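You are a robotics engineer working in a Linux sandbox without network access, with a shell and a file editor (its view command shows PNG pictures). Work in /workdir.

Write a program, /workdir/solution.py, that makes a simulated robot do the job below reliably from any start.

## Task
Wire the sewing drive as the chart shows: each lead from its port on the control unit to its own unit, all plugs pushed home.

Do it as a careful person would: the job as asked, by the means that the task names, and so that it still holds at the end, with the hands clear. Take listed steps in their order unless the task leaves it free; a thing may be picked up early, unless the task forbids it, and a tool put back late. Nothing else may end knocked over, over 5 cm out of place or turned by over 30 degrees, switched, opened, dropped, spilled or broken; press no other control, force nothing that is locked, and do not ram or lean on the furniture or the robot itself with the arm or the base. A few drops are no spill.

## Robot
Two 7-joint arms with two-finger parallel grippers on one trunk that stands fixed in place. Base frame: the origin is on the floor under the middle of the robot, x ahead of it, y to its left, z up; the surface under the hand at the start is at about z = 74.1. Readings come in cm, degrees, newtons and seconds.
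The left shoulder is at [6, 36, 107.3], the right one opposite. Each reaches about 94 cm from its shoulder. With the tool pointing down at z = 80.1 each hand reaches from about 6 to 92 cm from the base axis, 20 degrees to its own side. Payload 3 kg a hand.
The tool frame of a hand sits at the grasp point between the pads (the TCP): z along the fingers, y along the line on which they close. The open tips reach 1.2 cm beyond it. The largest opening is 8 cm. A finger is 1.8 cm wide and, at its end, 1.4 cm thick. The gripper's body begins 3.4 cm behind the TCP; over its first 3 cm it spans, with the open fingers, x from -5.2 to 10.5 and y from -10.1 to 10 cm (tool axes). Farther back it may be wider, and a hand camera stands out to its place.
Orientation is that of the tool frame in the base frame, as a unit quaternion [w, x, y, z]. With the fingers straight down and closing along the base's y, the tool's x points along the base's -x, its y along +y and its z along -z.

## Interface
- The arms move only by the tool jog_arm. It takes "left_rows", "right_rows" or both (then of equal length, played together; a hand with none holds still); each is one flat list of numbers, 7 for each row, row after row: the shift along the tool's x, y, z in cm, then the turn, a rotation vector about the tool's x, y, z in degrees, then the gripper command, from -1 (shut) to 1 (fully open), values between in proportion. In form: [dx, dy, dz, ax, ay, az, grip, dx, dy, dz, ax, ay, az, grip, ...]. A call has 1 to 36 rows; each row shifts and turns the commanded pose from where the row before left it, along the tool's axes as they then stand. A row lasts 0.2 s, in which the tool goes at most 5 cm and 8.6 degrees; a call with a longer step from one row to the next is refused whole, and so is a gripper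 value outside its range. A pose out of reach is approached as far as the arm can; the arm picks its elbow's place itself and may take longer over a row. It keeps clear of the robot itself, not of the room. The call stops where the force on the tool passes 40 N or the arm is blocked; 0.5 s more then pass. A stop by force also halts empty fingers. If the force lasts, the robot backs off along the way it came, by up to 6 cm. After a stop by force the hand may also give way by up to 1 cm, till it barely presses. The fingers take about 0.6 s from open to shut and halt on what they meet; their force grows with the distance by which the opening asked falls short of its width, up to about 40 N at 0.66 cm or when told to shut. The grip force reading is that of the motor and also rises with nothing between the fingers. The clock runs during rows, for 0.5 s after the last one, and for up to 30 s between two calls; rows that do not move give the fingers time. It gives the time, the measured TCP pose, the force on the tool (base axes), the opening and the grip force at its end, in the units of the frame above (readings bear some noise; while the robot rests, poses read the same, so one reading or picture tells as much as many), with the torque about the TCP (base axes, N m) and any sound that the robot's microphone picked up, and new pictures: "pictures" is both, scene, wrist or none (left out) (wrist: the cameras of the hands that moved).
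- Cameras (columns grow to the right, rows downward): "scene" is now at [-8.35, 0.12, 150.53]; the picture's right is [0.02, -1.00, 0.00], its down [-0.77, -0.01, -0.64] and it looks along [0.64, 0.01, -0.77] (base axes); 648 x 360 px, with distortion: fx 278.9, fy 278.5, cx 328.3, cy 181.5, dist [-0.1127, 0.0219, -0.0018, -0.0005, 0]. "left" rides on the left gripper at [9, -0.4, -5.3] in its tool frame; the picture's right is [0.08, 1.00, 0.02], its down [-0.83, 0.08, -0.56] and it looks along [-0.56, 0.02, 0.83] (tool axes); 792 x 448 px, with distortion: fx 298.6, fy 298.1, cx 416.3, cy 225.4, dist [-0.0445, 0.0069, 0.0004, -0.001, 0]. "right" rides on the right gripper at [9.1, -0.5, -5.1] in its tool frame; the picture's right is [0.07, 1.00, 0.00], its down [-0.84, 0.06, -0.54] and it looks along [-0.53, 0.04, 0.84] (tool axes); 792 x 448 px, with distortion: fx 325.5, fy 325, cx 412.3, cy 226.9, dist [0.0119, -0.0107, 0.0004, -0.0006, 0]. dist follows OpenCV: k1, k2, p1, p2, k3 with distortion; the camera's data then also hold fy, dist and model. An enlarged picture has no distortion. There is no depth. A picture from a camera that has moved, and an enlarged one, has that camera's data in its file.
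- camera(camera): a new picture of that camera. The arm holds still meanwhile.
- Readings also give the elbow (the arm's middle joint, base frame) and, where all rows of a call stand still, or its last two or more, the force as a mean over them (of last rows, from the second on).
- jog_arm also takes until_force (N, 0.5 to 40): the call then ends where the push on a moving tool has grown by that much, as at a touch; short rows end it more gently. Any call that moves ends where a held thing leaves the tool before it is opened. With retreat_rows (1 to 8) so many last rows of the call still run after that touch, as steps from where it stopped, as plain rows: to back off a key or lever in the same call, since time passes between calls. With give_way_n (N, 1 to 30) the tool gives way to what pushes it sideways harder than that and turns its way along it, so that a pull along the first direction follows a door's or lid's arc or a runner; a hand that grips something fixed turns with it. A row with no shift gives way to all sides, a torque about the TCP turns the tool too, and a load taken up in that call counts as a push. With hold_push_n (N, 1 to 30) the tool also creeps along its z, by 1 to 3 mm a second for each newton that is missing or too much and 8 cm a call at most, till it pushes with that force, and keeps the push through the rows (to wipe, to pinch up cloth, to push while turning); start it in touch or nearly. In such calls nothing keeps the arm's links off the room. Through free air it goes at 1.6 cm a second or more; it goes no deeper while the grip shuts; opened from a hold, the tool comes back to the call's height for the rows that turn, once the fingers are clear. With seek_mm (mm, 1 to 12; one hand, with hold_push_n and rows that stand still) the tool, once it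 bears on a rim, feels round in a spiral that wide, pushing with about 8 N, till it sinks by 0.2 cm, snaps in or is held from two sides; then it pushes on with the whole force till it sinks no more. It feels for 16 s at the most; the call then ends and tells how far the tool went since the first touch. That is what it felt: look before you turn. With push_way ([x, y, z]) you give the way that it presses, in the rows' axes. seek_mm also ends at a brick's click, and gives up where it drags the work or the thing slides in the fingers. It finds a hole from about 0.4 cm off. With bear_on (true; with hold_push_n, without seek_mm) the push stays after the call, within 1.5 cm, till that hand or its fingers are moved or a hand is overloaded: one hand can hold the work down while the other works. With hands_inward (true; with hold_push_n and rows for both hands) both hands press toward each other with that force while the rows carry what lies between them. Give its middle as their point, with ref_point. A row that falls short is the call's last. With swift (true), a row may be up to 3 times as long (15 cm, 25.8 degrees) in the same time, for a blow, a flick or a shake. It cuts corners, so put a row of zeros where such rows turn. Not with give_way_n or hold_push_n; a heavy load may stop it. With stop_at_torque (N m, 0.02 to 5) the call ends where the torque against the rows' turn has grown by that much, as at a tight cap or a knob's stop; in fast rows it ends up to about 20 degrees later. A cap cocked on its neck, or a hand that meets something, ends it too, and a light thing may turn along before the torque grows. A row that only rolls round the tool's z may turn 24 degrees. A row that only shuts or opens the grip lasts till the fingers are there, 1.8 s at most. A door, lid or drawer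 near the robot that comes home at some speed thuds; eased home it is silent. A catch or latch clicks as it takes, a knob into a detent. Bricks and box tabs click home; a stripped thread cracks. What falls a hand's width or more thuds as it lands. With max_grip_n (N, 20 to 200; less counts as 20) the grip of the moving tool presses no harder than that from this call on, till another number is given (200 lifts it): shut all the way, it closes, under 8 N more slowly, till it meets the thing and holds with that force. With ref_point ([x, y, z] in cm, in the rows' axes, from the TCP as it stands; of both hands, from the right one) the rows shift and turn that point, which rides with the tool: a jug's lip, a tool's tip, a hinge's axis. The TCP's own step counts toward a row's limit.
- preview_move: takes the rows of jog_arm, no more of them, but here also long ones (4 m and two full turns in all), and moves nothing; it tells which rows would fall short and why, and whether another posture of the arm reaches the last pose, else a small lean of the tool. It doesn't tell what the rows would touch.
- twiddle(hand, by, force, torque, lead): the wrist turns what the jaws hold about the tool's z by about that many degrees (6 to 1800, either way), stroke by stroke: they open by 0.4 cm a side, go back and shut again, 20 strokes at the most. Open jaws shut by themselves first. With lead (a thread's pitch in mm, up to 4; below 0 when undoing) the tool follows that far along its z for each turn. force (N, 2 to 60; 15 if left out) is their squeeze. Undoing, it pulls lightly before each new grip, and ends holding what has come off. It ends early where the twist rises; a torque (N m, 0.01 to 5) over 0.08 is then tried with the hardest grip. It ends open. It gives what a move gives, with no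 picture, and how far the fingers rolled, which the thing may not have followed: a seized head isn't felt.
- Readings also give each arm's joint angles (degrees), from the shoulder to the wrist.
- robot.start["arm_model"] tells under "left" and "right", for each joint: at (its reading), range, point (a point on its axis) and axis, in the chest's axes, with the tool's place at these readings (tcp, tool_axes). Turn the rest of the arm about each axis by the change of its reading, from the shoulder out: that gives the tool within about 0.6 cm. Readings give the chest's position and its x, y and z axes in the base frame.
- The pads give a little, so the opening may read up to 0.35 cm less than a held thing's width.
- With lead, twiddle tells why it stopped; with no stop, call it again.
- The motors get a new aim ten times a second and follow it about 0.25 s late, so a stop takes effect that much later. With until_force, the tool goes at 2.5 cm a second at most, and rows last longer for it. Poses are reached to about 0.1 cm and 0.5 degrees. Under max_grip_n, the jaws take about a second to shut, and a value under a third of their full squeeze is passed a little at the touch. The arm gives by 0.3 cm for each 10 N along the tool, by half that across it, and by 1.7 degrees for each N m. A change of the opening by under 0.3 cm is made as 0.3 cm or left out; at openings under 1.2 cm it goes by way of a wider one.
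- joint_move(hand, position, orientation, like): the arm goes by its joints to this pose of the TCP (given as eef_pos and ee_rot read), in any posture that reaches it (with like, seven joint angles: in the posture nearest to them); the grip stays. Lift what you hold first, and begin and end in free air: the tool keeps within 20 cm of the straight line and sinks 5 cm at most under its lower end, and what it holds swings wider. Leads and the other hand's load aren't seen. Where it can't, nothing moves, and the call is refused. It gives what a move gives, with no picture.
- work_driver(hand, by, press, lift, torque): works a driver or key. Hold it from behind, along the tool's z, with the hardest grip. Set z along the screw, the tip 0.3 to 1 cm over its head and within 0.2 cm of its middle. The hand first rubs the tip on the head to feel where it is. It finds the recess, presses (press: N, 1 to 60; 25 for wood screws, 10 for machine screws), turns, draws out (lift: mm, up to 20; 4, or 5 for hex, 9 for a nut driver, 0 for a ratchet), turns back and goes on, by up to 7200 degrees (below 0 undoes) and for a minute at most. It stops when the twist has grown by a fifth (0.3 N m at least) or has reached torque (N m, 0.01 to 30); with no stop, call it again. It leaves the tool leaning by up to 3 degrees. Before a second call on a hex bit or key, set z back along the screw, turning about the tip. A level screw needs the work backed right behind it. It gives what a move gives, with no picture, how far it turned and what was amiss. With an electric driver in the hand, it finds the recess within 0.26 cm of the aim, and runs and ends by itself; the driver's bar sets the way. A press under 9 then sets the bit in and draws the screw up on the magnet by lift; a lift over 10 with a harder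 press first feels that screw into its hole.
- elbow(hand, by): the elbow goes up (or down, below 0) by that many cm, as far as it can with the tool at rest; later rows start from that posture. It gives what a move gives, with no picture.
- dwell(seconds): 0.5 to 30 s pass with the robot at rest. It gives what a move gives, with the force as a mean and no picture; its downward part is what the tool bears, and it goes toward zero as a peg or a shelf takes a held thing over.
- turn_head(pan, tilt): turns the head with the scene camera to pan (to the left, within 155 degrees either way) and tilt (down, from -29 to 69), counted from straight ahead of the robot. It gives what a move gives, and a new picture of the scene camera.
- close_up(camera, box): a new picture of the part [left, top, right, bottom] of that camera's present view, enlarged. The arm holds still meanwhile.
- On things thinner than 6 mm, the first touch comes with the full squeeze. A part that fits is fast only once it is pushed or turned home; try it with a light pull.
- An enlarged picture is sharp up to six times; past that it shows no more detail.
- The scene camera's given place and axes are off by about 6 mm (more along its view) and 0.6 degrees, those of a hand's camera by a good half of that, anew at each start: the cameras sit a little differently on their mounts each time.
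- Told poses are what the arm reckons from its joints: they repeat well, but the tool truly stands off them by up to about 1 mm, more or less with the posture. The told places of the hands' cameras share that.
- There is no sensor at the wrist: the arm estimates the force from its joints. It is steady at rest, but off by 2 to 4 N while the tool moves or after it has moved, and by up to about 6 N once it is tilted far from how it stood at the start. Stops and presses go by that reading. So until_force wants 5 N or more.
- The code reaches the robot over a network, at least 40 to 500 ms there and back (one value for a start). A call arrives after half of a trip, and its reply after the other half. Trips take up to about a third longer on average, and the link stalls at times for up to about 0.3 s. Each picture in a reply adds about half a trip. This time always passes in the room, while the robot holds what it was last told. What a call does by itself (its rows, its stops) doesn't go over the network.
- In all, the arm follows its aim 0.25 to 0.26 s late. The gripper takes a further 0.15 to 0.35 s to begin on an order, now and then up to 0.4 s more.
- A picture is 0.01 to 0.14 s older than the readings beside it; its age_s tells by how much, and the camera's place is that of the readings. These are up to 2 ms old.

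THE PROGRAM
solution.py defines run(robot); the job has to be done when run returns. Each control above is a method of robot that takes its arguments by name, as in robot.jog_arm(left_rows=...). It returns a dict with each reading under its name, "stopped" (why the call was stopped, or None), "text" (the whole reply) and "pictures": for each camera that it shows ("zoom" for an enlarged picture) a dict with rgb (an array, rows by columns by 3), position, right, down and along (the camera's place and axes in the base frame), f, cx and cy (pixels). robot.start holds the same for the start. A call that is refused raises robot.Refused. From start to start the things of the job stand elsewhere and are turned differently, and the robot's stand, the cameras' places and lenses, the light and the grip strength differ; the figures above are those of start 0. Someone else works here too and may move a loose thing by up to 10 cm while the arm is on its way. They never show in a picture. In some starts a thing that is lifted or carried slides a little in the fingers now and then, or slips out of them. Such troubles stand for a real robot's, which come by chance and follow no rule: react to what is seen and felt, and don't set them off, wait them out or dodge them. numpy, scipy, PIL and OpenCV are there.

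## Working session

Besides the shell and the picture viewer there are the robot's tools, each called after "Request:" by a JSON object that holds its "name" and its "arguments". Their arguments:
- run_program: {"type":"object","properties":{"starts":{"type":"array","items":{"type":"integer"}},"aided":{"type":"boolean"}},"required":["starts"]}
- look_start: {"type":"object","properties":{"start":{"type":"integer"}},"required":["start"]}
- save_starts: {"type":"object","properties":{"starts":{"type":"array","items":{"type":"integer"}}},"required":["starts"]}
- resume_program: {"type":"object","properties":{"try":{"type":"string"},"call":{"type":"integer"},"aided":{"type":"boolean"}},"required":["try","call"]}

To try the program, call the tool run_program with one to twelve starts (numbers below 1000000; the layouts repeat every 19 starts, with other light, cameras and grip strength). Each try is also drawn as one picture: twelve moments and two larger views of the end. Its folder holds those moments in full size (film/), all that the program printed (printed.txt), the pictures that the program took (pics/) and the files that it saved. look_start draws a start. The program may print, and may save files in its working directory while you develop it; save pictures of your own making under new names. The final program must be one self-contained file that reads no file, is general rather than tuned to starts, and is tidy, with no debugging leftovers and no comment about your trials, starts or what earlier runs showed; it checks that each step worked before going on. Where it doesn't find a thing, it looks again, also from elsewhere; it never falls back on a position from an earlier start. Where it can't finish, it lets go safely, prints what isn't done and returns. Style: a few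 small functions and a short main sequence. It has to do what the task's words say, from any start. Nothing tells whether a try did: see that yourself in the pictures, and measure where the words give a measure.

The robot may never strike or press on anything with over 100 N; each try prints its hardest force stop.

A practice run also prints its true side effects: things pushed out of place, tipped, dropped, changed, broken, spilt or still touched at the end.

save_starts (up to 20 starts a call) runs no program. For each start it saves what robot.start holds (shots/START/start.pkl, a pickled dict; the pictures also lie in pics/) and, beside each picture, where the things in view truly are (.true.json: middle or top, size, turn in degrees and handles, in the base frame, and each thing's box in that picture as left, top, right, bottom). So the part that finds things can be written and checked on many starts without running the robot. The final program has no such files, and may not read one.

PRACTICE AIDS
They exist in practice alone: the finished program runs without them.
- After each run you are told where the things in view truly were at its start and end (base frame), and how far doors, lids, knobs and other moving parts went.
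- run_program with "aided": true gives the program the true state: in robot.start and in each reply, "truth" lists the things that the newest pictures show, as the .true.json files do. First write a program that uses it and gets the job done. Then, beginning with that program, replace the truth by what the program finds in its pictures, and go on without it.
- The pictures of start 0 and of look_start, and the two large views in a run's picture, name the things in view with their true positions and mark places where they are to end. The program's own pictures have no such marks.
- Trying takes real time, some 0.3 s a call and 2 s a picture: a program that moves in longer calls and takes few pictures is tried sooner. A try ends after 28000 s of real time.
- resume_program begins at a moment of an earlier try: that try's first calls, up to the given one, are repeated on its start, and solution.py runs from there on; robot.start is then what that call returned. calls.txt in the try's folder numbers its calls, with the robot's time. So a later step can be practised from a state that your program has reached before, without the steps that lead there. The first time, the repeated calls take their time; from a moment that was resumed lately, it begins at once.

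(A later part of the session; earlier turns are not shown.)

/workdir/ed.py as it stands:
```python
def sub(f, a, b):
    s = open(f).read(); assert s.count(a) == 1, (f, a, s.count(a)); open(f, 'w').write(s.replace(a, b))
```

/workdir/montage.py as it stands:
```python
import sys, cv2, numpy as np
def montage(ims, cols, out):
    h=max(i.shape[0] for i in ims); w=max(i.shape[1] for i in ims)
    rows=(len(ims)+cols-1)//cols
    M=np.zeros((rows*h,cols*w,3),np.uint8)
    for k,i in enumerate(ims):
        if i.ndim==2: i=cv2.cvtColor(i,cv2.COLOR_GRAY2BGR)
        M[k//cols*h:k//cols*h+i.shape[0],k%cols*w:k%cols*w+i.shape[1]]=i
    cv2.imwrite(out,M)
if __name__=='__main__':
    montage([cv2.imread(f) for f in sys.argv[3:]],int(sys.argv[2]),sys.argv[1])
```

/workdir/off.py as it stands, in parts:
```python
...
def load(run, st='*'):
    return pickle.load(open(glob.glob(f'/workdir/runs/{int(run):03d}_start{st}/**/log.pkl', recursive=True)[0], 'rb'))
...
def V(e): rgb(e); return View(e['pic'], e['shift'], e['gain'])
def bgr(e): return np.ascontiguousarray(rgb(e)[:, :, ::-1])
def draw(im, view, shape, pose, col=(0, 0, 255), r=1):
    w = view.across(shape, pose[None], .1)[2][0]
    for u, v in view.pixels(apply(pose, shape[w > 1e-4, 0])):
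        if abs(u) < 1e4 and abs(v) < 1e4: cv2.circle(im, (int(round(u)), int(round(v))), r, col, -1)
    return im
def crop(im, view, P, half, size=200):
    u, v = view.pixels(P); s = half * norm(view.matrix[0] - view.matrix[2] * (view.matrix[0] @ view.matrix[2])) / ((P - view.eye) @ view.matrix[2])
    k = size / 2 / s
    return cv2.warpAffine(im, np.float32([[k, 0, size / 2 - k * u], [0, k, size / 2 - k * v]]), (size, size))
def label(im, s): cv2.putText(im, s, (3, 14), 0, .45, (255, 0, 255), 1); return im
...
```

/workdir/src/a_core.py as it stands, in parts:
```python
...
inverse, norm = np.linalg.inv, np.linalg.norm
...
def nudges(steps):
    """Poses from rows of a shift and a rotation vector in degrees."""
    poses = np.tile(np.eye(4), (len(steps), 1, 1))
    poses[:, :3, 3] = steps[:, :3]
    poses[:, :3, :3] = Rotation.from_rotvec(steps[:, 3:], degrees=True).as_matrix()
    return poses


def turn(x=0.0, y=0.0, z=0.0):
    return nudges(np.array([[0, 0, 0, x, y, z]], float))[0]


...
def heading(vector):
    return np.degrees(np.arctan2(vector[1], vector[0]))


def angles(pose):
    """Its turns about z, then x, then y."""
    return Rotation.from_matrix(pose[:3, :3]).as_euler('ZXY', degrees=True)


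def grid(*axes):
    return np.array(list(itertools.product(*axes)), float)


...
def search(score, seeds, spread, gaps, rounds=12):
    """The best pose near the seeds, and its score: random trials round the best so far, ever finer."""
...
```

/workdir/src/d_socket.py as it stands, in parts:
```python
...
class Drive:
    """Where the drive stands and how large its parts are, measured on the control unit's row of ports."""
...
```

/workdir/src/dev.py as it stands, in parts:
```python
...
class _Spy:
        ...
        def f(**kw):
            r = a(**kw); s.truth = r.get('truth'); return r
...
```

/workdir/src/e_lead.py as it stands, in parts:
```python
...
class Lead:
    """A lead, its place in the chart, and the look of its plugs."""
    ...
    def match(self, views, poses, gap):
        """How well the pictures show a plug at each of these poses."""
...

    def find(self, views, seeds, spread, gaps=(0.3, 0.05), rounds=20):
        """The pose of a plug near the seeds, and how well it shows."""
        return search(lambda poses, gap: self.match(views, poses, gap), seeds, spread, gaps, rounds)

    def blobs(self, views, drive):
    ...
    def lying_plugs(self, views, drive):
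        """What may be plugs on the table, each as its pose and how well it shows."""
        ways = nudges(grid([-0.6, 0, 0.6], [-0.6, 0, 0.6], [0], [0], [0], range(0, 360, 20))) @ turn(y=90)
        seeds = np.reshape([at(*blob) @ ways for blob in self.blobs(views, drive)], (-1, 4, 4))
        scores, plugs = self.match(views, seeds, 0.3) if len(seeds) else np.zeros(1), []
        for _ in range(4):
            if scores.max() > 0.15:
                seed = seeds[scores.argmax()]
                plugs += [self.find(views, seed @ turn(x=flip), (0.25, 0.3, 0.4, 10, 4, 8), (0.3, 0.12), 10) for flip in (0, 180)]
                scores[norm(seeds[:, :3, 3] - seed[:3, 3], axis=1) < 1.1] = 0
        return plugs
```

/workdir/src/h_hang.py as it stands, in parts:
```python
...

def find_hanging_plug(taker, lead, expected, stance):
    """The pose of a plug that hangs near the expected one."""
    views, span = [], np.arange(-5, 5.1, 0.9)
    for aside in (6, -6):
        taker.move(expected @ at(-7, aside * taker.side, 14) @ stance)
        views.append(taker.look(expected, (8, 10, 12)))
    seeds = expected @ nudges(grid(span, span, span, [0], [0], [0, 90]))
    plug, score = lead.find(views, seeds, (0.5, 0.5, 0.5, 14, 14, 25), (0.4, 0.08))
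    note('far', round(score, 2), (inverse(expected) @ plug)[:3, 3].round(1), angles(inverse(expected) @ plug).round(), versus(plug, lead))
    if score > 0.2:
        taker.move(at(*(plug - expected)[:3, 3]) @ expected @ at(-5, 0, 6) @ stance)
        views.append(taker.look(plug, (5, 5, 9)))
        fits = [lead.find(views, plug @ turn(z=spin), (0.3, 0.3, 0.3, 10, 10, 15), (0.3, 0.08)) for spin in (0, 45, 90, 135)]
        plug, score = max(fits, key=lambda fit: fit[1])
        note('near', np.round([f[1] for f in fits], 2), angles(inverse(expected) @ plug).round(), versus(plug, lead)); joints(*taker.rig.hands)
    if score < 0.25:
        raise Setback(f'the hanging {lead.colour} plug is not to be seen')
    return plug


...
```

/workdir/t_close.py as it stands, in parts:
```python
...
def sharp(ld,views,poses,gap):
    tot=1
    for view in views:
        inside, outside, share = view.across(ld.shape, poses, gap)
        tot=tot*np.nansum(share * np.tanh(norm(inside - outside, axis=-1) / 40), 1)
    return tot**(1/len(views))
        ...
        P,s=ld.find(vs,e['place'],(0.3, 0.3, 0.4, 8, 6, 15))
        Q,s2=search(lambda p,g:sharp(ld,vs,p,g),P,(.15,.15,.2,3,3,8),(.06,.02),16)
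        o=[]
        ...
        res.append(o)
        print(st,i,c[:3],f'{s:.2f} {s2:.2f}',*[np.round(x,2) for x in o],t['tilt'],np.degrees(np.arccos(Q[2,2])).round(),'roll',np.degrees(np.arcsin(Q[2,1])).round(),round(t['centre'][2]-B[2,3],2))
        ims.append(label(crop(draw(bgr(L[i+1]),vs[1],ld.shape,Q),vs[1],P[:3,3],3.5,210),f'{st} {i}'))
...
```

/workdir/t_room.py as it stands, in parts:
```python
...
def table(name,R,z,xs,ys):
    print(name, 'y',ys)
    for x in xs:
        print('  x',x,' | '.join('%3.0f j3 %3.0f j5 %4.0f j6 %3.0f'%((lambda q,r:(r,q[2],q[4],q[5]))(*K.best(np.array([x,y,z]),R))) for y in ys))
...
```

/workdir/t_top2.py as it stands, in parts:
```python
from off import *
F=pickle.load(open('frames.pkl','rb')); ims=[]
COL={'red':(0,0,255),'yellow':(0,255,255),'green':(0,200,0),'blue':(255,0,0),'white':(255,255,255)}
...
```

View /workdir/v/a.png

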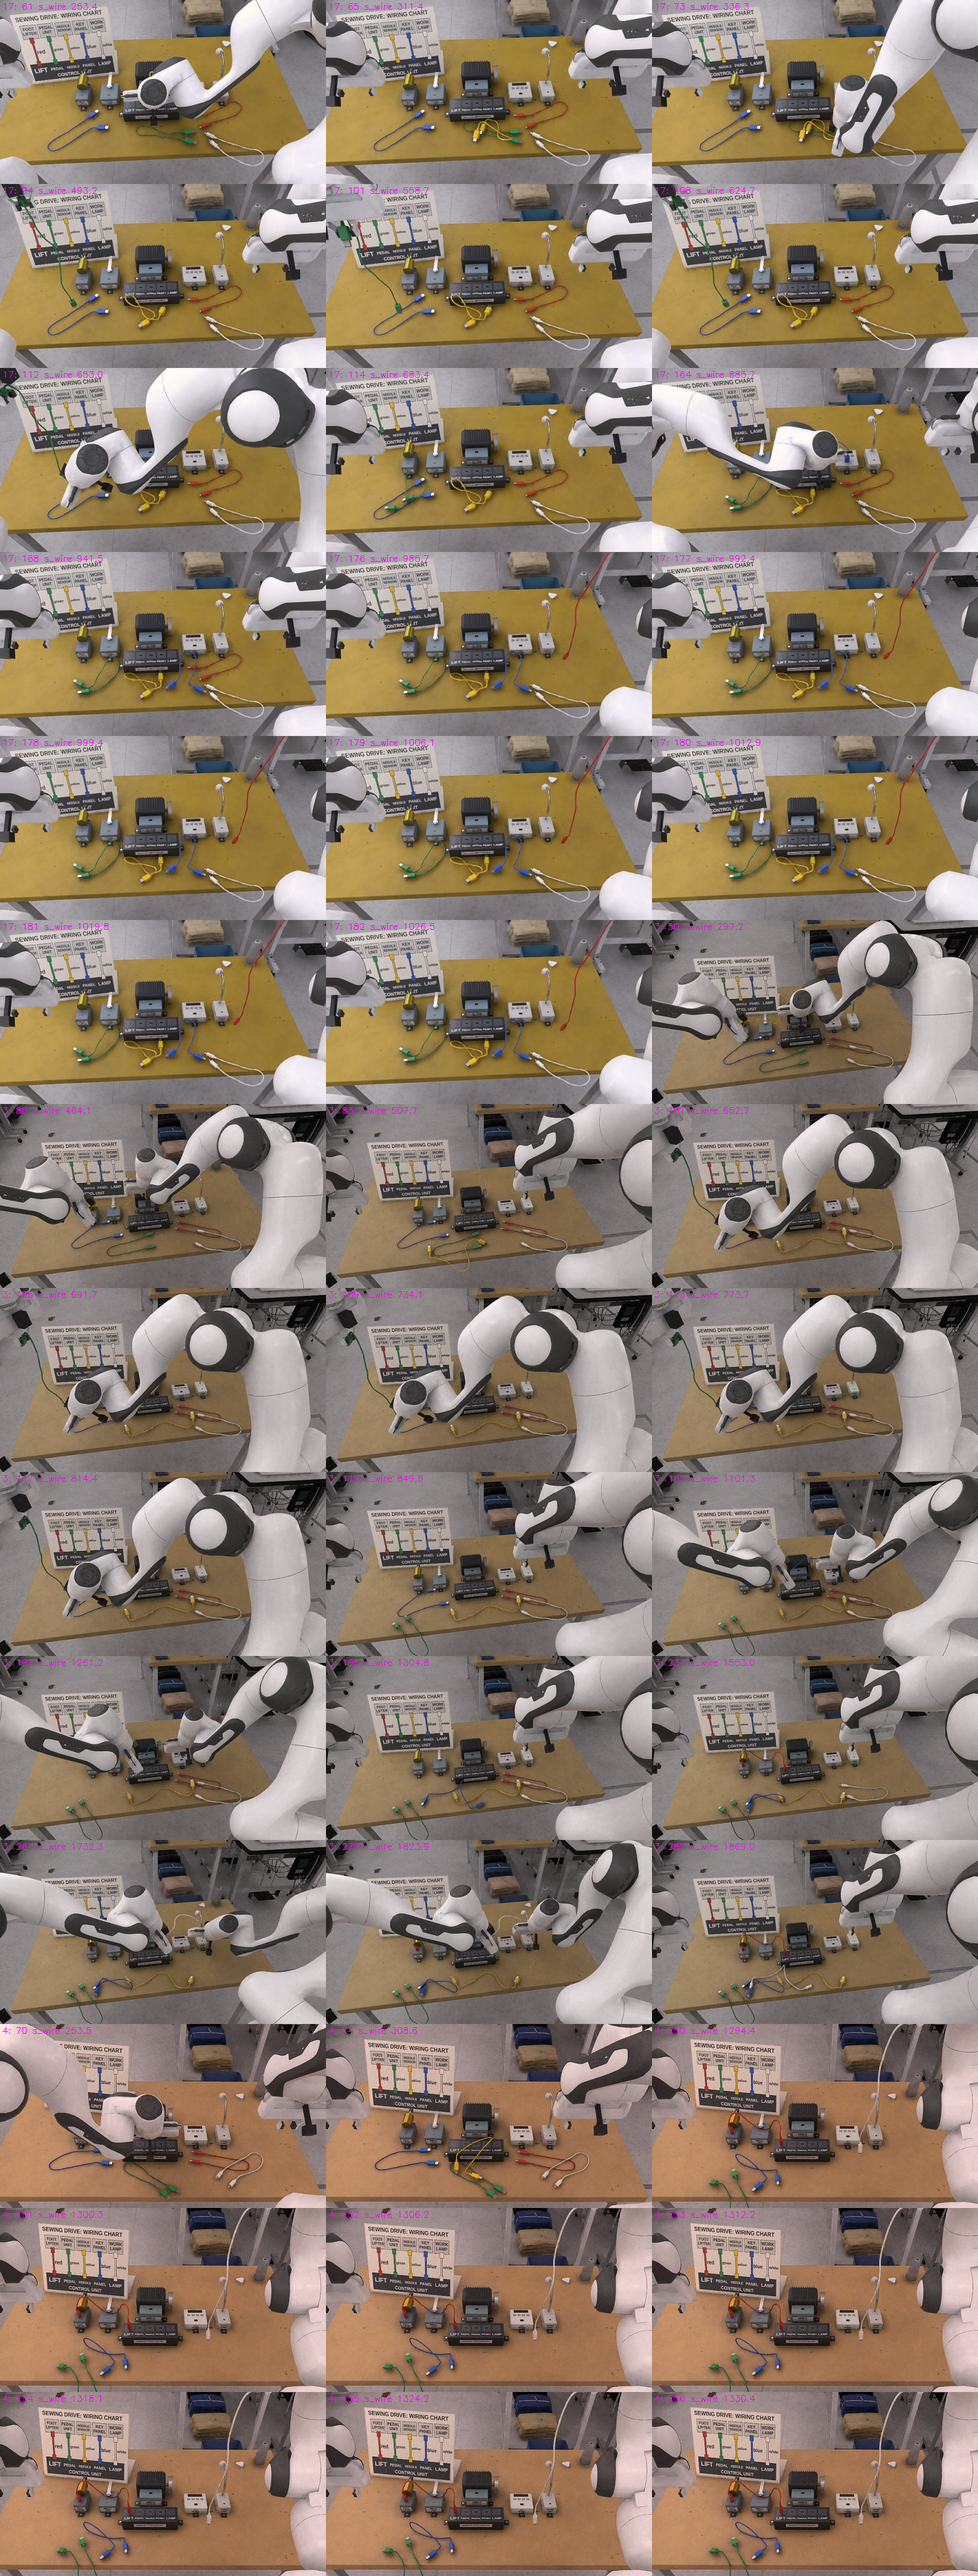

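```bash
cd /workdir && python3 - <<'E'
from ed import sub
sub('src/e_lead.py', '''    def find(self, views, seeds, spread, gaps=(0.3, 0.05), rounds=20):
        """The pose of a plug near the seeds, and how well it shows."""
        return search(lambda poses, gap: self.match(views, poses, gap), seeds, spread, gaps, rounds)
''', '''    def find(self, views, seeds, spread, gaps=(0.3, 0.05), rounds=20, doubt=lambda poses: 0):
        """The pose of a plug near the seeds, and how well it shows. Doubtful poses have to show better."""
        return search(lambda poses, gap: self.match(views, poses, gap) * (1 - 0.2 * np.tanh(doubt(poses))),
                      seeds, spread, gaps, rounds)

    def find_lying(self, views, seeds, drive, *fineness):
        """The same for a plug that most likely lies flat on the table."""
        return self.find(views, seeds, (0.25, 0.3, 0.4, 10, 5, 12), *fineness,
                         doubt=lambda poses: 1.5 * np.abs(poses[:, 2, 3] - drive.frame[2, 3] - self.size[0] / 2))
''')
sub('src/e_lead.py', "self.find(views, seed @ turn(x=flip), (0.25, 0.3, 0.4, 10, 4, 8), (0.3, 0.12), 10)", "self.find_lying(views, seed @ turn(x=flip), drive, (0.3, 0.12), 10)")
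s=open('t_close.py').read()
s=s.replace("Q,s2=search(lambda p,g:sharp(ld,vs,p,g),P,(.15,.15,.2,3,3,8),(.06,.02),16)","D=Drive.__new__(Drive); D.frame=B; Q,s2=ld.find_lying(vs,e['place'],D)").replace("print(st,i,c[:3],f'{s:.2f} {s2:.2f}',*[np.round(x,2) for x in o],t['tilt'],np.degrees(np.arccos(Q[2,2])).round(),'roll',np.degrees(np.arcsin(Q[2,1])).round(),round(t['centre'][2]-B[2,3],2))","print(st,c[0],f'{s2:.2f}',np.round(o[2][:3],2),end='; ')")
open('t_close.py','w').write(s)
E
python3 t_close.py & python3 t_lie.py; wait
```

```text
0 y 0.43 [0.02 0.06 0.05]; 0 g 0.37 [0.07 0.05 0.01]; 0 g 0.16 [-0.34 -0.9   0.06]; 0 b 0.27 [1.39 1.06 0.06]; 3 y 0.43 [-0.12  0.07  0.04]; 3 g 0.44 [-0.02  0.01 -0.03]; 3 b 0.47 [-0.1   0.05  0.04]; 3 r 0.46 [ 0.04 -0.01 -0.01]; 3 w 0.61 [0.02 0.   0.  ]; 4 y 0.49 [-0.09 -0.09  0.  ]; 4 g 0.47 [-0.14  0.02  0.22]; 4 b 0.54 [-0.1 -0.1  0. ]; 4 r 0.59 [-0.07  0.05  0.04]; 4 w 0.62 [-0.03  0.07  0.08]; 13 y 0.53 [0.07 0.09 0.05]; 13 g 0.50 [-0.08  0.19  0.03]; 13 g 0.49 [-0.13  0.22  0.03]; 13 b 0.51 [-0.13  0.02  0.04]; 13 r 0.46 [-0.01 -0.24  0.04]; 13 w 0.64 [-0.12 -0.14  0.06]; 17 y 0.46 [-0.16  0.    0.08]; 17 g 0.45 [-0.26  0.06  0.14]; 17 g 0.47 [-0.15  0.13  0.11]; 17 b 0.42 [-0.05 -0.03  0.16]; 17 r 0.58 [ 0.14 -0.08  0.22]; 5 w 0.38 [0.36 0.03 0.11]; 4 w 0.58 [-0.05  0.15  0.13]; [[-0.01 -0.07 -0.    0.85]
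 [-0.05  0.05  0.05  0.05]
 [-0.07  0.03  0.05  0.15]] [[0.19 0.21 0.37 5.13]
 [0.23 0.19 0.3  1.38]
 [0.17 0.19 0.13 1.16]]
0 red weak 0.38 a-12 0.7; red weak 0.45 a20 0.7; green weak 0.46 a5 -1.0; green weak 0.47 a5 -1.0; green weak 0.35 a-23 -0.9; green weak 0.36 a-12 -0.9; yellow weak 0.37 a3 -1.0; yellow weak 0.38 a0 -1.0; blue weak 0.43 a6 -1.0; blue weak 0.33 a6 -1.0; blue weak 0.43 a10 -1.0; blue FALSE 0.39 [-4. 20.  1.]; blue FALSE 0.27 [-4. 23.  1.]; blue FALSE 0.30 [-4. 21.  1.]; white FALSE 0.40 [ 5. 16.  1.]; white FALSE 0.33 [ 6. 16.  1.]; white FALSE 0.30 [ 11. -15.   1.]; white FALSE 0.36 [ 5. 19.  1.]; white FALSE 0.29 [ 5. 19.  1.]; white FALSE 0.34 [ 14. -17.   1.]; white FALSE 0.29 [ 14. -17.   1.]; white weak 0.58 a-1 0.9; white weak 0.60 a-2 1.0; white FALSE 0.32 [  5. -16.   1.]; white FALSE 0.29 [  5. -16.   1.]; white FALSE 0.29 [  5. -16.   1.]; white FALSE 0.32 [  5. -16.   1.]
1 red weak 0.43 a8 0.5; red weak 0.42 a17 0.7; green weak 0.54 a1 -1.0; green weak 0.42 a3 -1.0; green weak 0.40 a15 -1.0; yellow weak 0.38 a2 -1.0; yellow weak 0.36 a23 -0.7; blue weak 0.52 a1 -1.0; blue weak 0.54 a12 0.9; blue weak 0.49 a10 -0.9; white FALSE 0.40 [ 5. 29.  1.]; white FALSE 0.36 [ 6. 29.  1.]; white FALSE 0.36 [ 5. 27.  1.]; white FALSE 0.38 [ 5. 29.  1.]; white FALSE 0.28 [ 13. -18.   1.]; white FALSE 0.31 [ 13. -18.   1.]; white FALSE 0.39 [10. -5.  1.]; white FALSE 0.41 [ 9. -4.  1.]; white weak 0.62 a-1 1.0; white FALSE 0.42 [  5. -16.   1.]; white FALSE 0.30 [  5. -16.   1.]; white FALSE 0.43 [-4. -0.  1.]; white FALSE 0.42 [-4.  0.  1.]; white FALSE 0.39 [  5. -21.   1.]; white FALSE 0.29 [  5. -21.   1.]; white MISS [-20. -19.   1.]
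2 red weak 0.31 a20 0.8; red weak 0.31 a19 0.8; red FALSE 0.27 [-13. -30.   1.]; red FALSE 0.28 [-13. -30.   1.]; green weak 0.52 a2 -1.0; yellow weak 0.39 a1 -1.0; yellow weak 0.37 a1 -0.8; blue weak 0.48 a9 -1.0; blue weak 0.42 a1 -1.0; white FALSE 0.46 [-6.  4.  1.]; white FALSE 0.47 [-6.  4.  1.]; white FALSE 0.44 [-6.  4.  1.]; white FALSE 0.47 [-6.  3.  1.]; white FALSE 0.42 [ 7. 14.  1.]; white FALSE 0.34 [ 7. 14.  1.]; white FALSE 0.45 [-6.  3.  1.]; white FALSE 0.46 [-6.  3.  1.]; white weak 0.62 a4 0.9; white weak 0.59 a1 0.6; white weak 0.62 a0 0.9; white FALSE 0.38 [ -5. -22.   1.]; white FALSE 0.31 [ -5. -20.   1.]
3 red weak 0.40 a-1 0.9; red weak 0.40 a-0 0.9; green weak 0.30 a6 -0.8; green weak 0.34 a3 0.9; green weak 0.28 a15 -0.8; green weak 0.32 a1 0.9; green weak 0.36 a-17 -0.9; yellow weak 0.44 a4 -1.0; yellow weak 0.44 a8 -1.0; blue weak 0.42 a6 -1.0; blue weak 0.43 a6 -1.0; white FALSE 0.40 [ 6. 15.  1.]; white FALSE 0.36 [ 6. 15.  1.]; white FALSE 0.39 [ 6. 15.  1.]; white FALSE 0.35 [ 6. 15.  1.]; white weak 0.57 a-3 0.9; white weak 0.52 a2 0.7; white FALSE 0.34 [  4. -22.   1.]; white FALSE 0.27 [  4. -29.   1.]; white FALSE 0.34 [  4. -29.   1.]
4 red weak 0.43 a-3 0.9; red weak 0.40 a1 1.0; red weak 0.40 a-6 0.9; red weak 0.43 a1 1.0; green FALSE 0.34 [-17.  -7.   1.]; green weak 0.23 a16 -0.8; green weak 0.22 a30 0.9; green weak 0.23 a23 -0.9; yellow weak 0.44 a-2 -1.0; yellow weak 0.44 a2 -0.8; yellow FALSE 0.29 [-15.  27.   1.]; yellow FALSE 0.27 [-16.  28.   1.]; yellow FALSE 0.28 [-15.  27.   1.]; blue weak 0.42 a10 -1.0; blue weak 0.41 a6 -1.0; white weak 0.62 a-0 0.7; white weak 0.41 a-0 0.7; white weak 0.63 a-0 0.7
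5 red weak 0.34 a-20 0.8; red weak 0.35 a3 0.9; green weak 0.31 a0 -0.8; yellow weak 0.41 a1 -1.0; yellow weak 0.45 a-1 -1.0; blue weak 0.38 a16 -1.0; blue weak 0.37 a-3 -1.0; white FALSE 0.40 [-0. 20.  1.]; white FALSE 0.33 [-0. 20.  1.]; white weak 0.43 a3 1.0; white weak 0.42 a4 1.0; white FALSE 0.29 [  0. -21.   1.]; white FALSE 0.30 [  0. -20.   1.]; white FALSE 0.32 [  1. -27.   1.]
6 red weak 0.38 a10 1.0; red weak 0.38 a24 0.6; green weak 0.37 a-9 -0.9; green weak 0.26 a-2 -0.7; green weak 0.32 a2 0.8; green weak 0.19 a-2 -0.8; yellow weak 0.33 a-14 -1.0; yellow weak 0.35 a14 -1.0; yellow weak 0.34 a-14 -1.0; yellow FALSE 0.28 [7. 6. 1.]; yellow FALSE 0.28 [7. 6. 1.]; yellow FALSE 0.33 [ 6. -6.  1.]; yellow FALSE 0.29 [ 6. -7.  1.]; yellow FALSE 0.27 [ 6. -7.  1.]; yellow FALSE 0.28 [-10. -11.   1.]; yellow FALSE 0.31 [-15. -27.   1.]; yellow FALSE 0.34 [-15. -27.   1.]; blue weak 0.41 a5 -0.9; blue weak 0.41 a-5 -1.0; white FALSE 0.44 [15. 39.  1.]; white FALSE 0.45 [16. 38.  1.]; white FALSE 0.49 [16. 36.  1.]; white FALSE 0.47 [16. 37.  1.]; white FALSE 0.43 [-9.  4.  1.]; white FALSE 0.44 [-9.  4.  1.]; white FALSE 0.42 [-9.  0.  1.]; white FALSE 0.45 [-9.  1.  1.]; white weak 0.48 a1 0.3; white weak 0.51 a1 0.4; white FALSE 0.42 [-9. -0.  1.]; white FALSE 0.43 [-9. -0.  1.]; white FALSE 0.45 [-9.  2.  1.]; white FALSE 0.42 [-9.  0.  1.]
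7 red weak 0.39 a-6 0.7; red weak 0.40 a-3 0.5; green weak 0.35 a1 -0.9; green weak 0.31 a-2 -1.0; yellow weak 0.32 a9 -1.0; yellow weak 0.32 a7 -0.9; blue weak 0.36 a8 -0.9; blue weak 0.34 a-9 -0.9; blue weak 0.34 a-10 -1.0; white FALSE 0.40 [ 5. 18.  1.]; white FALSE 0.34 [ 5. 18.  1.]; white FALSE 0.38 [ 5. 20.  1.]; white FALSE 0.32 [ 5. 21.  1.]; white FALSE 0.39 [ 5. 18.  1.]; white FALSE 0.33 [ 5. 18.  1.]; white weak 0.56 a-3 0.9; white weak 0.55 a-7 1.0; white FALSE 0.41 [  4. -20.   1.]; white FALSE 0.33 [  4. -19.   1.]; white FALSE 0.37 [  4. -14.   1.]; white FALSE 0.32 [  4. -14.   1.]
8 red weak 0.39 a0 0.8; red weak 0.41 a30 0.9; green weak 0.45 a5 -0.8; green weak 0.46 a11 -0.9; yellow weak 0.36 a2 -1.0; yellow weak 0.34 a1 -0.9; blue weak 0.42 a3 -1.0; blue weak 0.40 a-9 -0.9; white weak 0.63 a-0 1.0; white FALSE 0.30 [16. 13.  1.]; white FALSE 0.33 [16. 13.  1.]; white FALSE 0.32 [16. 13.  1.]; white FALSE 0.30 [16. 13.  1.]; white FALSE 0.36 [ 13. -20.   1.]; white FALSE 0.27 [ 13. -20.   1.]
9 red weak 0.45 a-5 0.4; red weak 0.46 a-3 0.7; green weak 0.39 a-5 -0.9; yellow weak 0.36 a2 -0.8; yellow weak 0.38 a1 -1.0; yellow FALSE 0.34 [-8. 33.  1.]; yellow FALSE 0.31 [-8. 33.  1.]; blue weak 0.48 a14 -0.9; blue weak 0.47 a4 -1.0; white FALSE 0.28 [10. -4.  1.]; white FALSE 0.28 [10. -4.  1.]; white FALSE 0.29 [10. -4.  1.]; white FALSE 0.33 [10. -4.  1.]; white weak 0.63 a0 0.9; white weak 0.64 a-1 1.0; white FALSE 0.29 [10.  5.  1.]; white FALSE 0.36 [10.  5.  1.]; white weak 0.64 a-1 0.9
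10 red weak 0.46 a3 1.0; red weak 0.48 a-5 1.0; green weak 0.49 a3 -1.0; green weak 0.49 a3 -1.0; green weak 0.19 a3 -0.9; green weak 0.32 a-13 -0.9; green weak 0.28 a-6 -1.0; yellow weak 0.45 a-1 -1.0; yellow weak 0.32 a7 -1.0; yellow weak 0.29 a7 -1.0; blue weak 0.48 a2 -0.8; blue weak 0.48 a5 -0.8; white FALSE 0.41 [ 6. 15.  1.]; white FALSE 0.36 [ 6. 15.  1.]; white FALSE 0.41 [ 9. 26.  1.]; white FALSE 0.36 [10. 27.  1.]; white FALSE 0.41 [ 6. 15.  1.]; white FALSE 0.36 [ 6. 15.  1.]; white FALSE 0.27 [10. 26.  1.]; white weak 0.65 a-0 1.0; white weak 0.65 a-2 1.0; white FALSE 0.44 [ -5. -21.   1.]; white FALSE 0.32 [ -5. -21.   1.]; white FALSE 0.42 [ -4. -15.   1.]; white FALSE 0.33 [ -4. -15.   1.]
11 red FALSE 0.38 [ -3. -27.   1.]; red weak 0.38 a9 0.6; green weak 0.32 a12 -0.9; green weak 0.33 a2 0.7; green weak 0.22 a-1 -0.7; green weak 0.33 a3 0.7; green weak 0.23 a3 -0.6; yellow weak 0.30 a-11 -0.9; yellow weak 0.31 a19 -0.7; blue weak 0.36 a26 -0.9; blue weak 0.37 a-7 -1.0; blue weak 0.36 a23 -0.9; white FALSE 0.33 [-1. 29.  1.]; white FALSE 0.31 [-1. 29.  1.]; white weak 0.48 a0 1.0; white weak 0.46 a1 1.0; white FALSE 0.29 [  1. -32.   1.]
12 red weak 0.44 a-5 1.0; red weak 0.41 a1 1.0; green weak 0.39 a4 -0.8; yellow weak 0.49 a3 -0.9; yellow weak 0.48 a2 -0.9; blue weak 0.34 a-9 -0.8; blue MISS [-3. 24.  1.]; white weak 0.61 a0 0.6; white weak 0.61 a-1 1.0; white weak 0.61 a-1 1.0; white FALSE 0.37 [  5. -28.   1.]; white FALSE 0.28 [  5. -28.   1.]
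13 red weak 0.37 a-7 0.4; red weak 0.35 a3 0.9; red FALSE 0.36 [ -8. -25.   1.]; red FALSE 0.36 [ -8. -25.   1.]; red FALSE 0.35 [ -8. -30.   1.]; red FALSE 0.33 [ -8. -29.   1.]; green weak 0.39 a-1 -1.0; yellow weak 0.46 a8 -1.0; yellow weak 0.48 a1 -1.0; yellow weak 0.47 a2 -1.0; blue weak 0.52 a3 -1.0; blue weak 0.51 a5 -1.0; white FALSE 0.36 [ 7. 28.  1.]; white FALSE 0.39 [ 7. 28.  1.]; white weak 0.59 a-1 1.0; white FALSE 0.34 [  4. -22.   1.]; white FALSE 0.28 [  4. -20.   1.]; white FALSE 0.33 [  4. -16.   1.]; white weak 0.59 a-0 1.0
14 red weak 0.43 a-4 0.4; red weak 0.45 a-5 0.4; red weak 0.44 a-3 0.5; green weak 0.52 a5 -1.0; green weak 0.53 a4 -1.0; green weak 0.53 a3 -1.0; green weak 0.52 a0 -1.0; green weak 0.36 a-5 -0.9; green weak 0.44 a-8 -0.9; yellow weak 0.39 a-7 -1.0; yellow weak 0.39 a22 -0.8; blue weak 0.44 a-12 -0.8; blue weak 0.39 a-12 -0.7; white FALSE 0.28 [ 12. -15.   1.]; white FALSE 0.28 [ 12. -15.   1.]; white FALSE 0.31 [ 16. -11.   1.]; white FALSE 0.35 [ 6. 19.  1.]; white FALSE 0.31 [ 6. 19.  1.]; white weak 0.60 a-2 0.8; white weak 0.62 a-0 0.9; white FALSE 0.28 [-6. -5.  1.]; white FALSE 0.29 [-6. -5.  1.]; white FALSE 0.33 [-10.  -7.   1.]; white FALSE 0.32 [-10.  -7.   1.]
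15 red weak 0.43 a5 1.0; red weak 0.43 a-6 0.9; green weak 0.38 a2 -0.9; green weak 0.36 a3 -0.9; green weak 0.32 a-0 0.9; green weak 0.28 a8 -0.9; green weak 0.33 a-8 -0.9; green weak 0.33 a-11 -0.9; green weak 0.32 a3 -0.9; yellow weak 0.34 a3 -1.0; yellow weak 0.29 a-1 -0.9; blue weak 0.39 a15 -0.9; blue weak 0.36 a-0 -1.0; white FALSE 0.36 [-5.  4.  1.]; white FALSE 0.40 [-5.  3.  1.]; white FALSE 0.42 [ 4. 17.  1.]; white FALSE 0.37 [ 4. 17.  1.]; white FALSE 0.40 [-5.  2.  1.]; white FALSE 0.34 [-5.  2.  1.]; white FALSE 0.40 [ 4. 21.  1.]; white FALSE 0.33 [ 4. 21.  1.]; white weak 0.58 a-1 0.8; white weak 0.61 a-2 1.0; white FALSE 0.45 [  4. -20.   1.]; white FALSE 0.34 [  4. -20.   1.]; white FALSE 0.41 [  4. -14.   1.]; white FALSE 0.34 [  4. -14.   1.]
16 red weak 0.47 a-2 0.9; red weak 0.45 a-0 1.0; green weak 0.51 a2 -0.9; green weak 0.45 a1 -1.0; green weak 0.45 a1 -1.0; green weak 0.29 a5 -0.9; green weak 0.33 a-18 -0.9; yellow weak 0.41 a-1 -1.0; yellow weak 0.42 a0 -0.9; yellow weak 0.42 a-0 -0.9; blue weak 0.52 a6 -1.0; blue weak 0.50 a0 -1.0; white FALSE 0.41 [-0. 16.  1.]; white FALSE 0.36 [-0. 16.  1.]; white FALSE 0.40 [-0. 19.  1.]; white FALSE 0.31 [-0. 19.  1.]; white FALSE 0.35 [-0. 29.  0.]; white FALSE 0.39 [-0. 29.  1.]; white weak 0.61 a-5 1.0; white weak 0.60 a-1 0.9; white FALSE 0.42 [-9. -0.  1.]; white FALSE 0.43 [-9. -0.  1.]; white FALSE 0.44 [-9. -2.  1.]; white FALSE 0.44 [-9. -2.  1.]
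17 red weak 0.43 a-7 1.0; red weak 0.41 a-7 0.9; red weak 0.41 a-3 0.9; green weak 0.40 a-7 -0.9; green weak 0.39 a-0 -0.9; yellow weak 0.38 a-16 -1.0; yellow FALSE 0.30 [-10.   5.   1.]; yellow FALSE 0.30 [-6.  4.  1.]; yellow FALSE 0.30 [-6.  5.  1.]; yellow FALSE 0.28 [12. -7.  1.]; yellow FALSE 0.29 [ -4. -13.   1.]; yellow FALSE 0.28 [  3. -22.   1.]; yellow FALSE 0.29 [-17. -26.   1.]; blue weak 0.40 a-5 -1.0; blue weak 0.45 a8 -0.6; white FALSE 0.29 [ 12. -15.   1.]; white weak 0.66 a1 0.6; white weak 0.58 a1 0.8; white FALSE 0.31 [  5. -20.   1.]; white FALSE 0.32 [  5. -19.   1.]
18 red weak 0.44 a-2 1.0; red weak 0.48 a-4 1.0; green weak 0.46 a6 -0.9; green weak 0.45 a3 -0.9; yellow weak 0.46 a1 -1.0; yellow weak 0.45 a3 -0.9; blue weak 0.52 a4 -0.2; blue weak 0.48 a10 -0.8; white FALSE 0.43 [ 7. 14.  1.]; white FALSE 0.36 [ 7. 15.  1.]; white FALSE 0.33 [  4. -16.   1.]; white FALSE 0.28 [  4. -17.   1.]; white FALSE 0.30 [ 7. 14.  1.]; white FALSE 0.40 [ 6. 14.  1.]; white weak 0.64 a2 1.0; white weak 0.64 a0 1.0; white FALSE 0.42 [ -4. -21.   1.]; white FALSE 0.31 [ -4. -21.   1.]; white FALSE 0.41 [ -5. -28.   1.]; white FALSE 0.32 [ -5. -28.   1.]
140.03813815116882
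red [[0.31, 0.38, 0.46, 0.64, 0.69], [0.03, 0.09, 0.17, 0.37, 0.66], [0.03, 0.3, 2.63, 10.04, 30.22]]
green [[0.19, 0.29, 0.43, 0.61, 0.67], [0.06, 0.11, 0.29, 0.72, 0.99], [0.1, 0.42, 2.3, 11.82, 29.54]]
yellow [[0.29, 0.34, 0.45, 0.62, 0.7], [0.09, 0.17, 0.27, 0.5, 0.85], [0.03, 0.41, 1.72, 8.65, 23.04]]
blue [[0.33, 0.37, 0.51, 0.69, 0.75], [0.04, 0.16, 0.27, 0.52, 0.85], [0.03, 0.63, 4.1, 10.52, 25.52]]
white [[0.41, 0.51, 0.63, 0.8, 0.85], [0.03, 0.07, 0.16, 0.35, 0.58], [0.02, 0.16, 0.78, 2.94, 6.67]]
```

```bash
cd /workdir && cat > t_hang2.py <<'E'
from off import *
SL={'red':0,'green':1,'yellow':2,'blue':3,'white':4}
F=pickle.load(open('frames.pkl','rb')); ims=[]
for a in sys.argv[1:]:
    run,st,cols,n=a.split(':'); st=int(st)
    L=load(run,st); k=F[st][1] if st in F else 1.03
    idx=[i for i,e in enumerate(L) if e['tag']=='find_hanging_plug' and e['colour'][0] in cols and i+1<len(L) and L[i+1]['tag']==e['tag'] and np.allclose(L[i+1]['place'],e['place'])][:int(n)]
    for i in idx:
        e=L[i]; c=e['colour']; ld=Lead(c,SL[c],k); vs=[V(L[i]),V(L[i+1])]; ex=e['place']; span=np.arange(-5, 5.1, 0.9)
        P,s=ld.find(vs,ex @ nudges(grid(span, span, span, [0], [0], [0, 90])),(0.5, 0.5, 0.5, 14, 14, 25), (0.4, 0.08))
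        Q,s2=P,0; fits=[]
        if L[i+2]['tag']==e['tag'] and not np.allclose(L[i+2]['place'],ex):
            vs.append(V(L[i+2])); fits=[ld.find(vs, P @ turn(z=spin), (0.3, 0.3, 0.3, 10, 10, 15), (0.3, 0.08)) for spin in (0, 45, 90, 135)]
            Q,s2=max(fits,key=lambda f:f[1])
        t=min([t for t in e['truth'] if t['name']==c+' plug'],key=lambda t:norm(t['centre']-ex[:3,3]))
        print(st,i,c,f'{s:.2f}',np.round([f[1] for f in fits],2),(inverse(Q)@[*t['centre'],1])[:3].round(2),'tilt',np.degrees(np.arccos(Q[2,2])).round(),t['tilt'],'yaw err',round((t['yaw'] - heading(Q[:, 1]) + 90) % 180 - 90),angles(inverse(ex)@Q).round())
        ims+=[label(crop(draw(bgr(L[i+j]),v,ld.shape,Q),v,Q[:3,3],3.5,165),f'{st} {i+j}') for j,v in enumerate(vs)]
montage(ims[:36],9,'v/a.png')
E
python3 t_hang2.py 22:17:g:4 22:3:gw:3 22:4:g:2 22:13:gw:3 22:0:g:1
```

```text
17 81 green 0.49 [0.45 0.44 0.47 0.47] [ 0.17 -0.13  0.22] tilt 2.0 3 yaw err -8 [-169.    1.    1.]
17 88 green 0.50 [0.55 0.65 0.65 0.52] [ 0.26 -0.14  0.05] tilt 13.0 11 yaw err 2 [-175.    1.   13.]
17 91 green 0.63 [0.66 0.66 0.59 0.64] [ 0.12  0.08 -0.21] tilt 11.0 10 yaw err 3 [138.  -1.  11.]
17 95 green 0.60 [0.6  0.6  0.52 0.56] [ 0.31 -0.1   0.05] tilt 12.0 10 yaw err 2 [-174.    2.   12.]
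3 91 green 0.63 [0.64 0.64 0.57 0.69] [-0.06  0.11 -0.13] tilt 3.0 2 yaw err -1 [175.  -2.   3.]
3 98 green 0.64 [0.65 0.65 0.56 0.68] [ 0.    0.05 -0.15] tilt 14.0 12 yaw err 4 [137.  -2.  13.]
3 102 green 0.65 [0.66 0.66 0.54 0.69] [ 0.07  0.12 -0.16] tilt 13.0 12 yaw err 3 [138.  -2.  13.]
4 82 green 0.65 [0.62 0.62 0.54 0.66] [-0.01 -0.03 -0.2 ] tilt 3.0 2 yaw err 0 [177.  -1.   3.]
4 89 green 0.70 [0.64 0.64 0.49 0.63] [-0.04 -0.01 -0.02] tilt 15.0 12 yaw err 5 [123.  -6.  14.]
13 89 green 0.62 [0.58 0.64 0.64 0.58] [ 0.09  0.05 -0.11] tilt 6.0 2 yaw err 2 [-174.    2.    6.]
13 96 green 0.64 [0.66 0.65 0.59 0.67] [ 0.02 -0.23 -0.17] tilt 15.0 13 yaw err 0 [-165.   -1.   15.]
13 100 green 0.69 [0.68 0.68 0.55 0.65] [ 0.15 -0.22 -0.09] tilt 15.0 13 yaw err -1 [-165.   -1.   15.]
```

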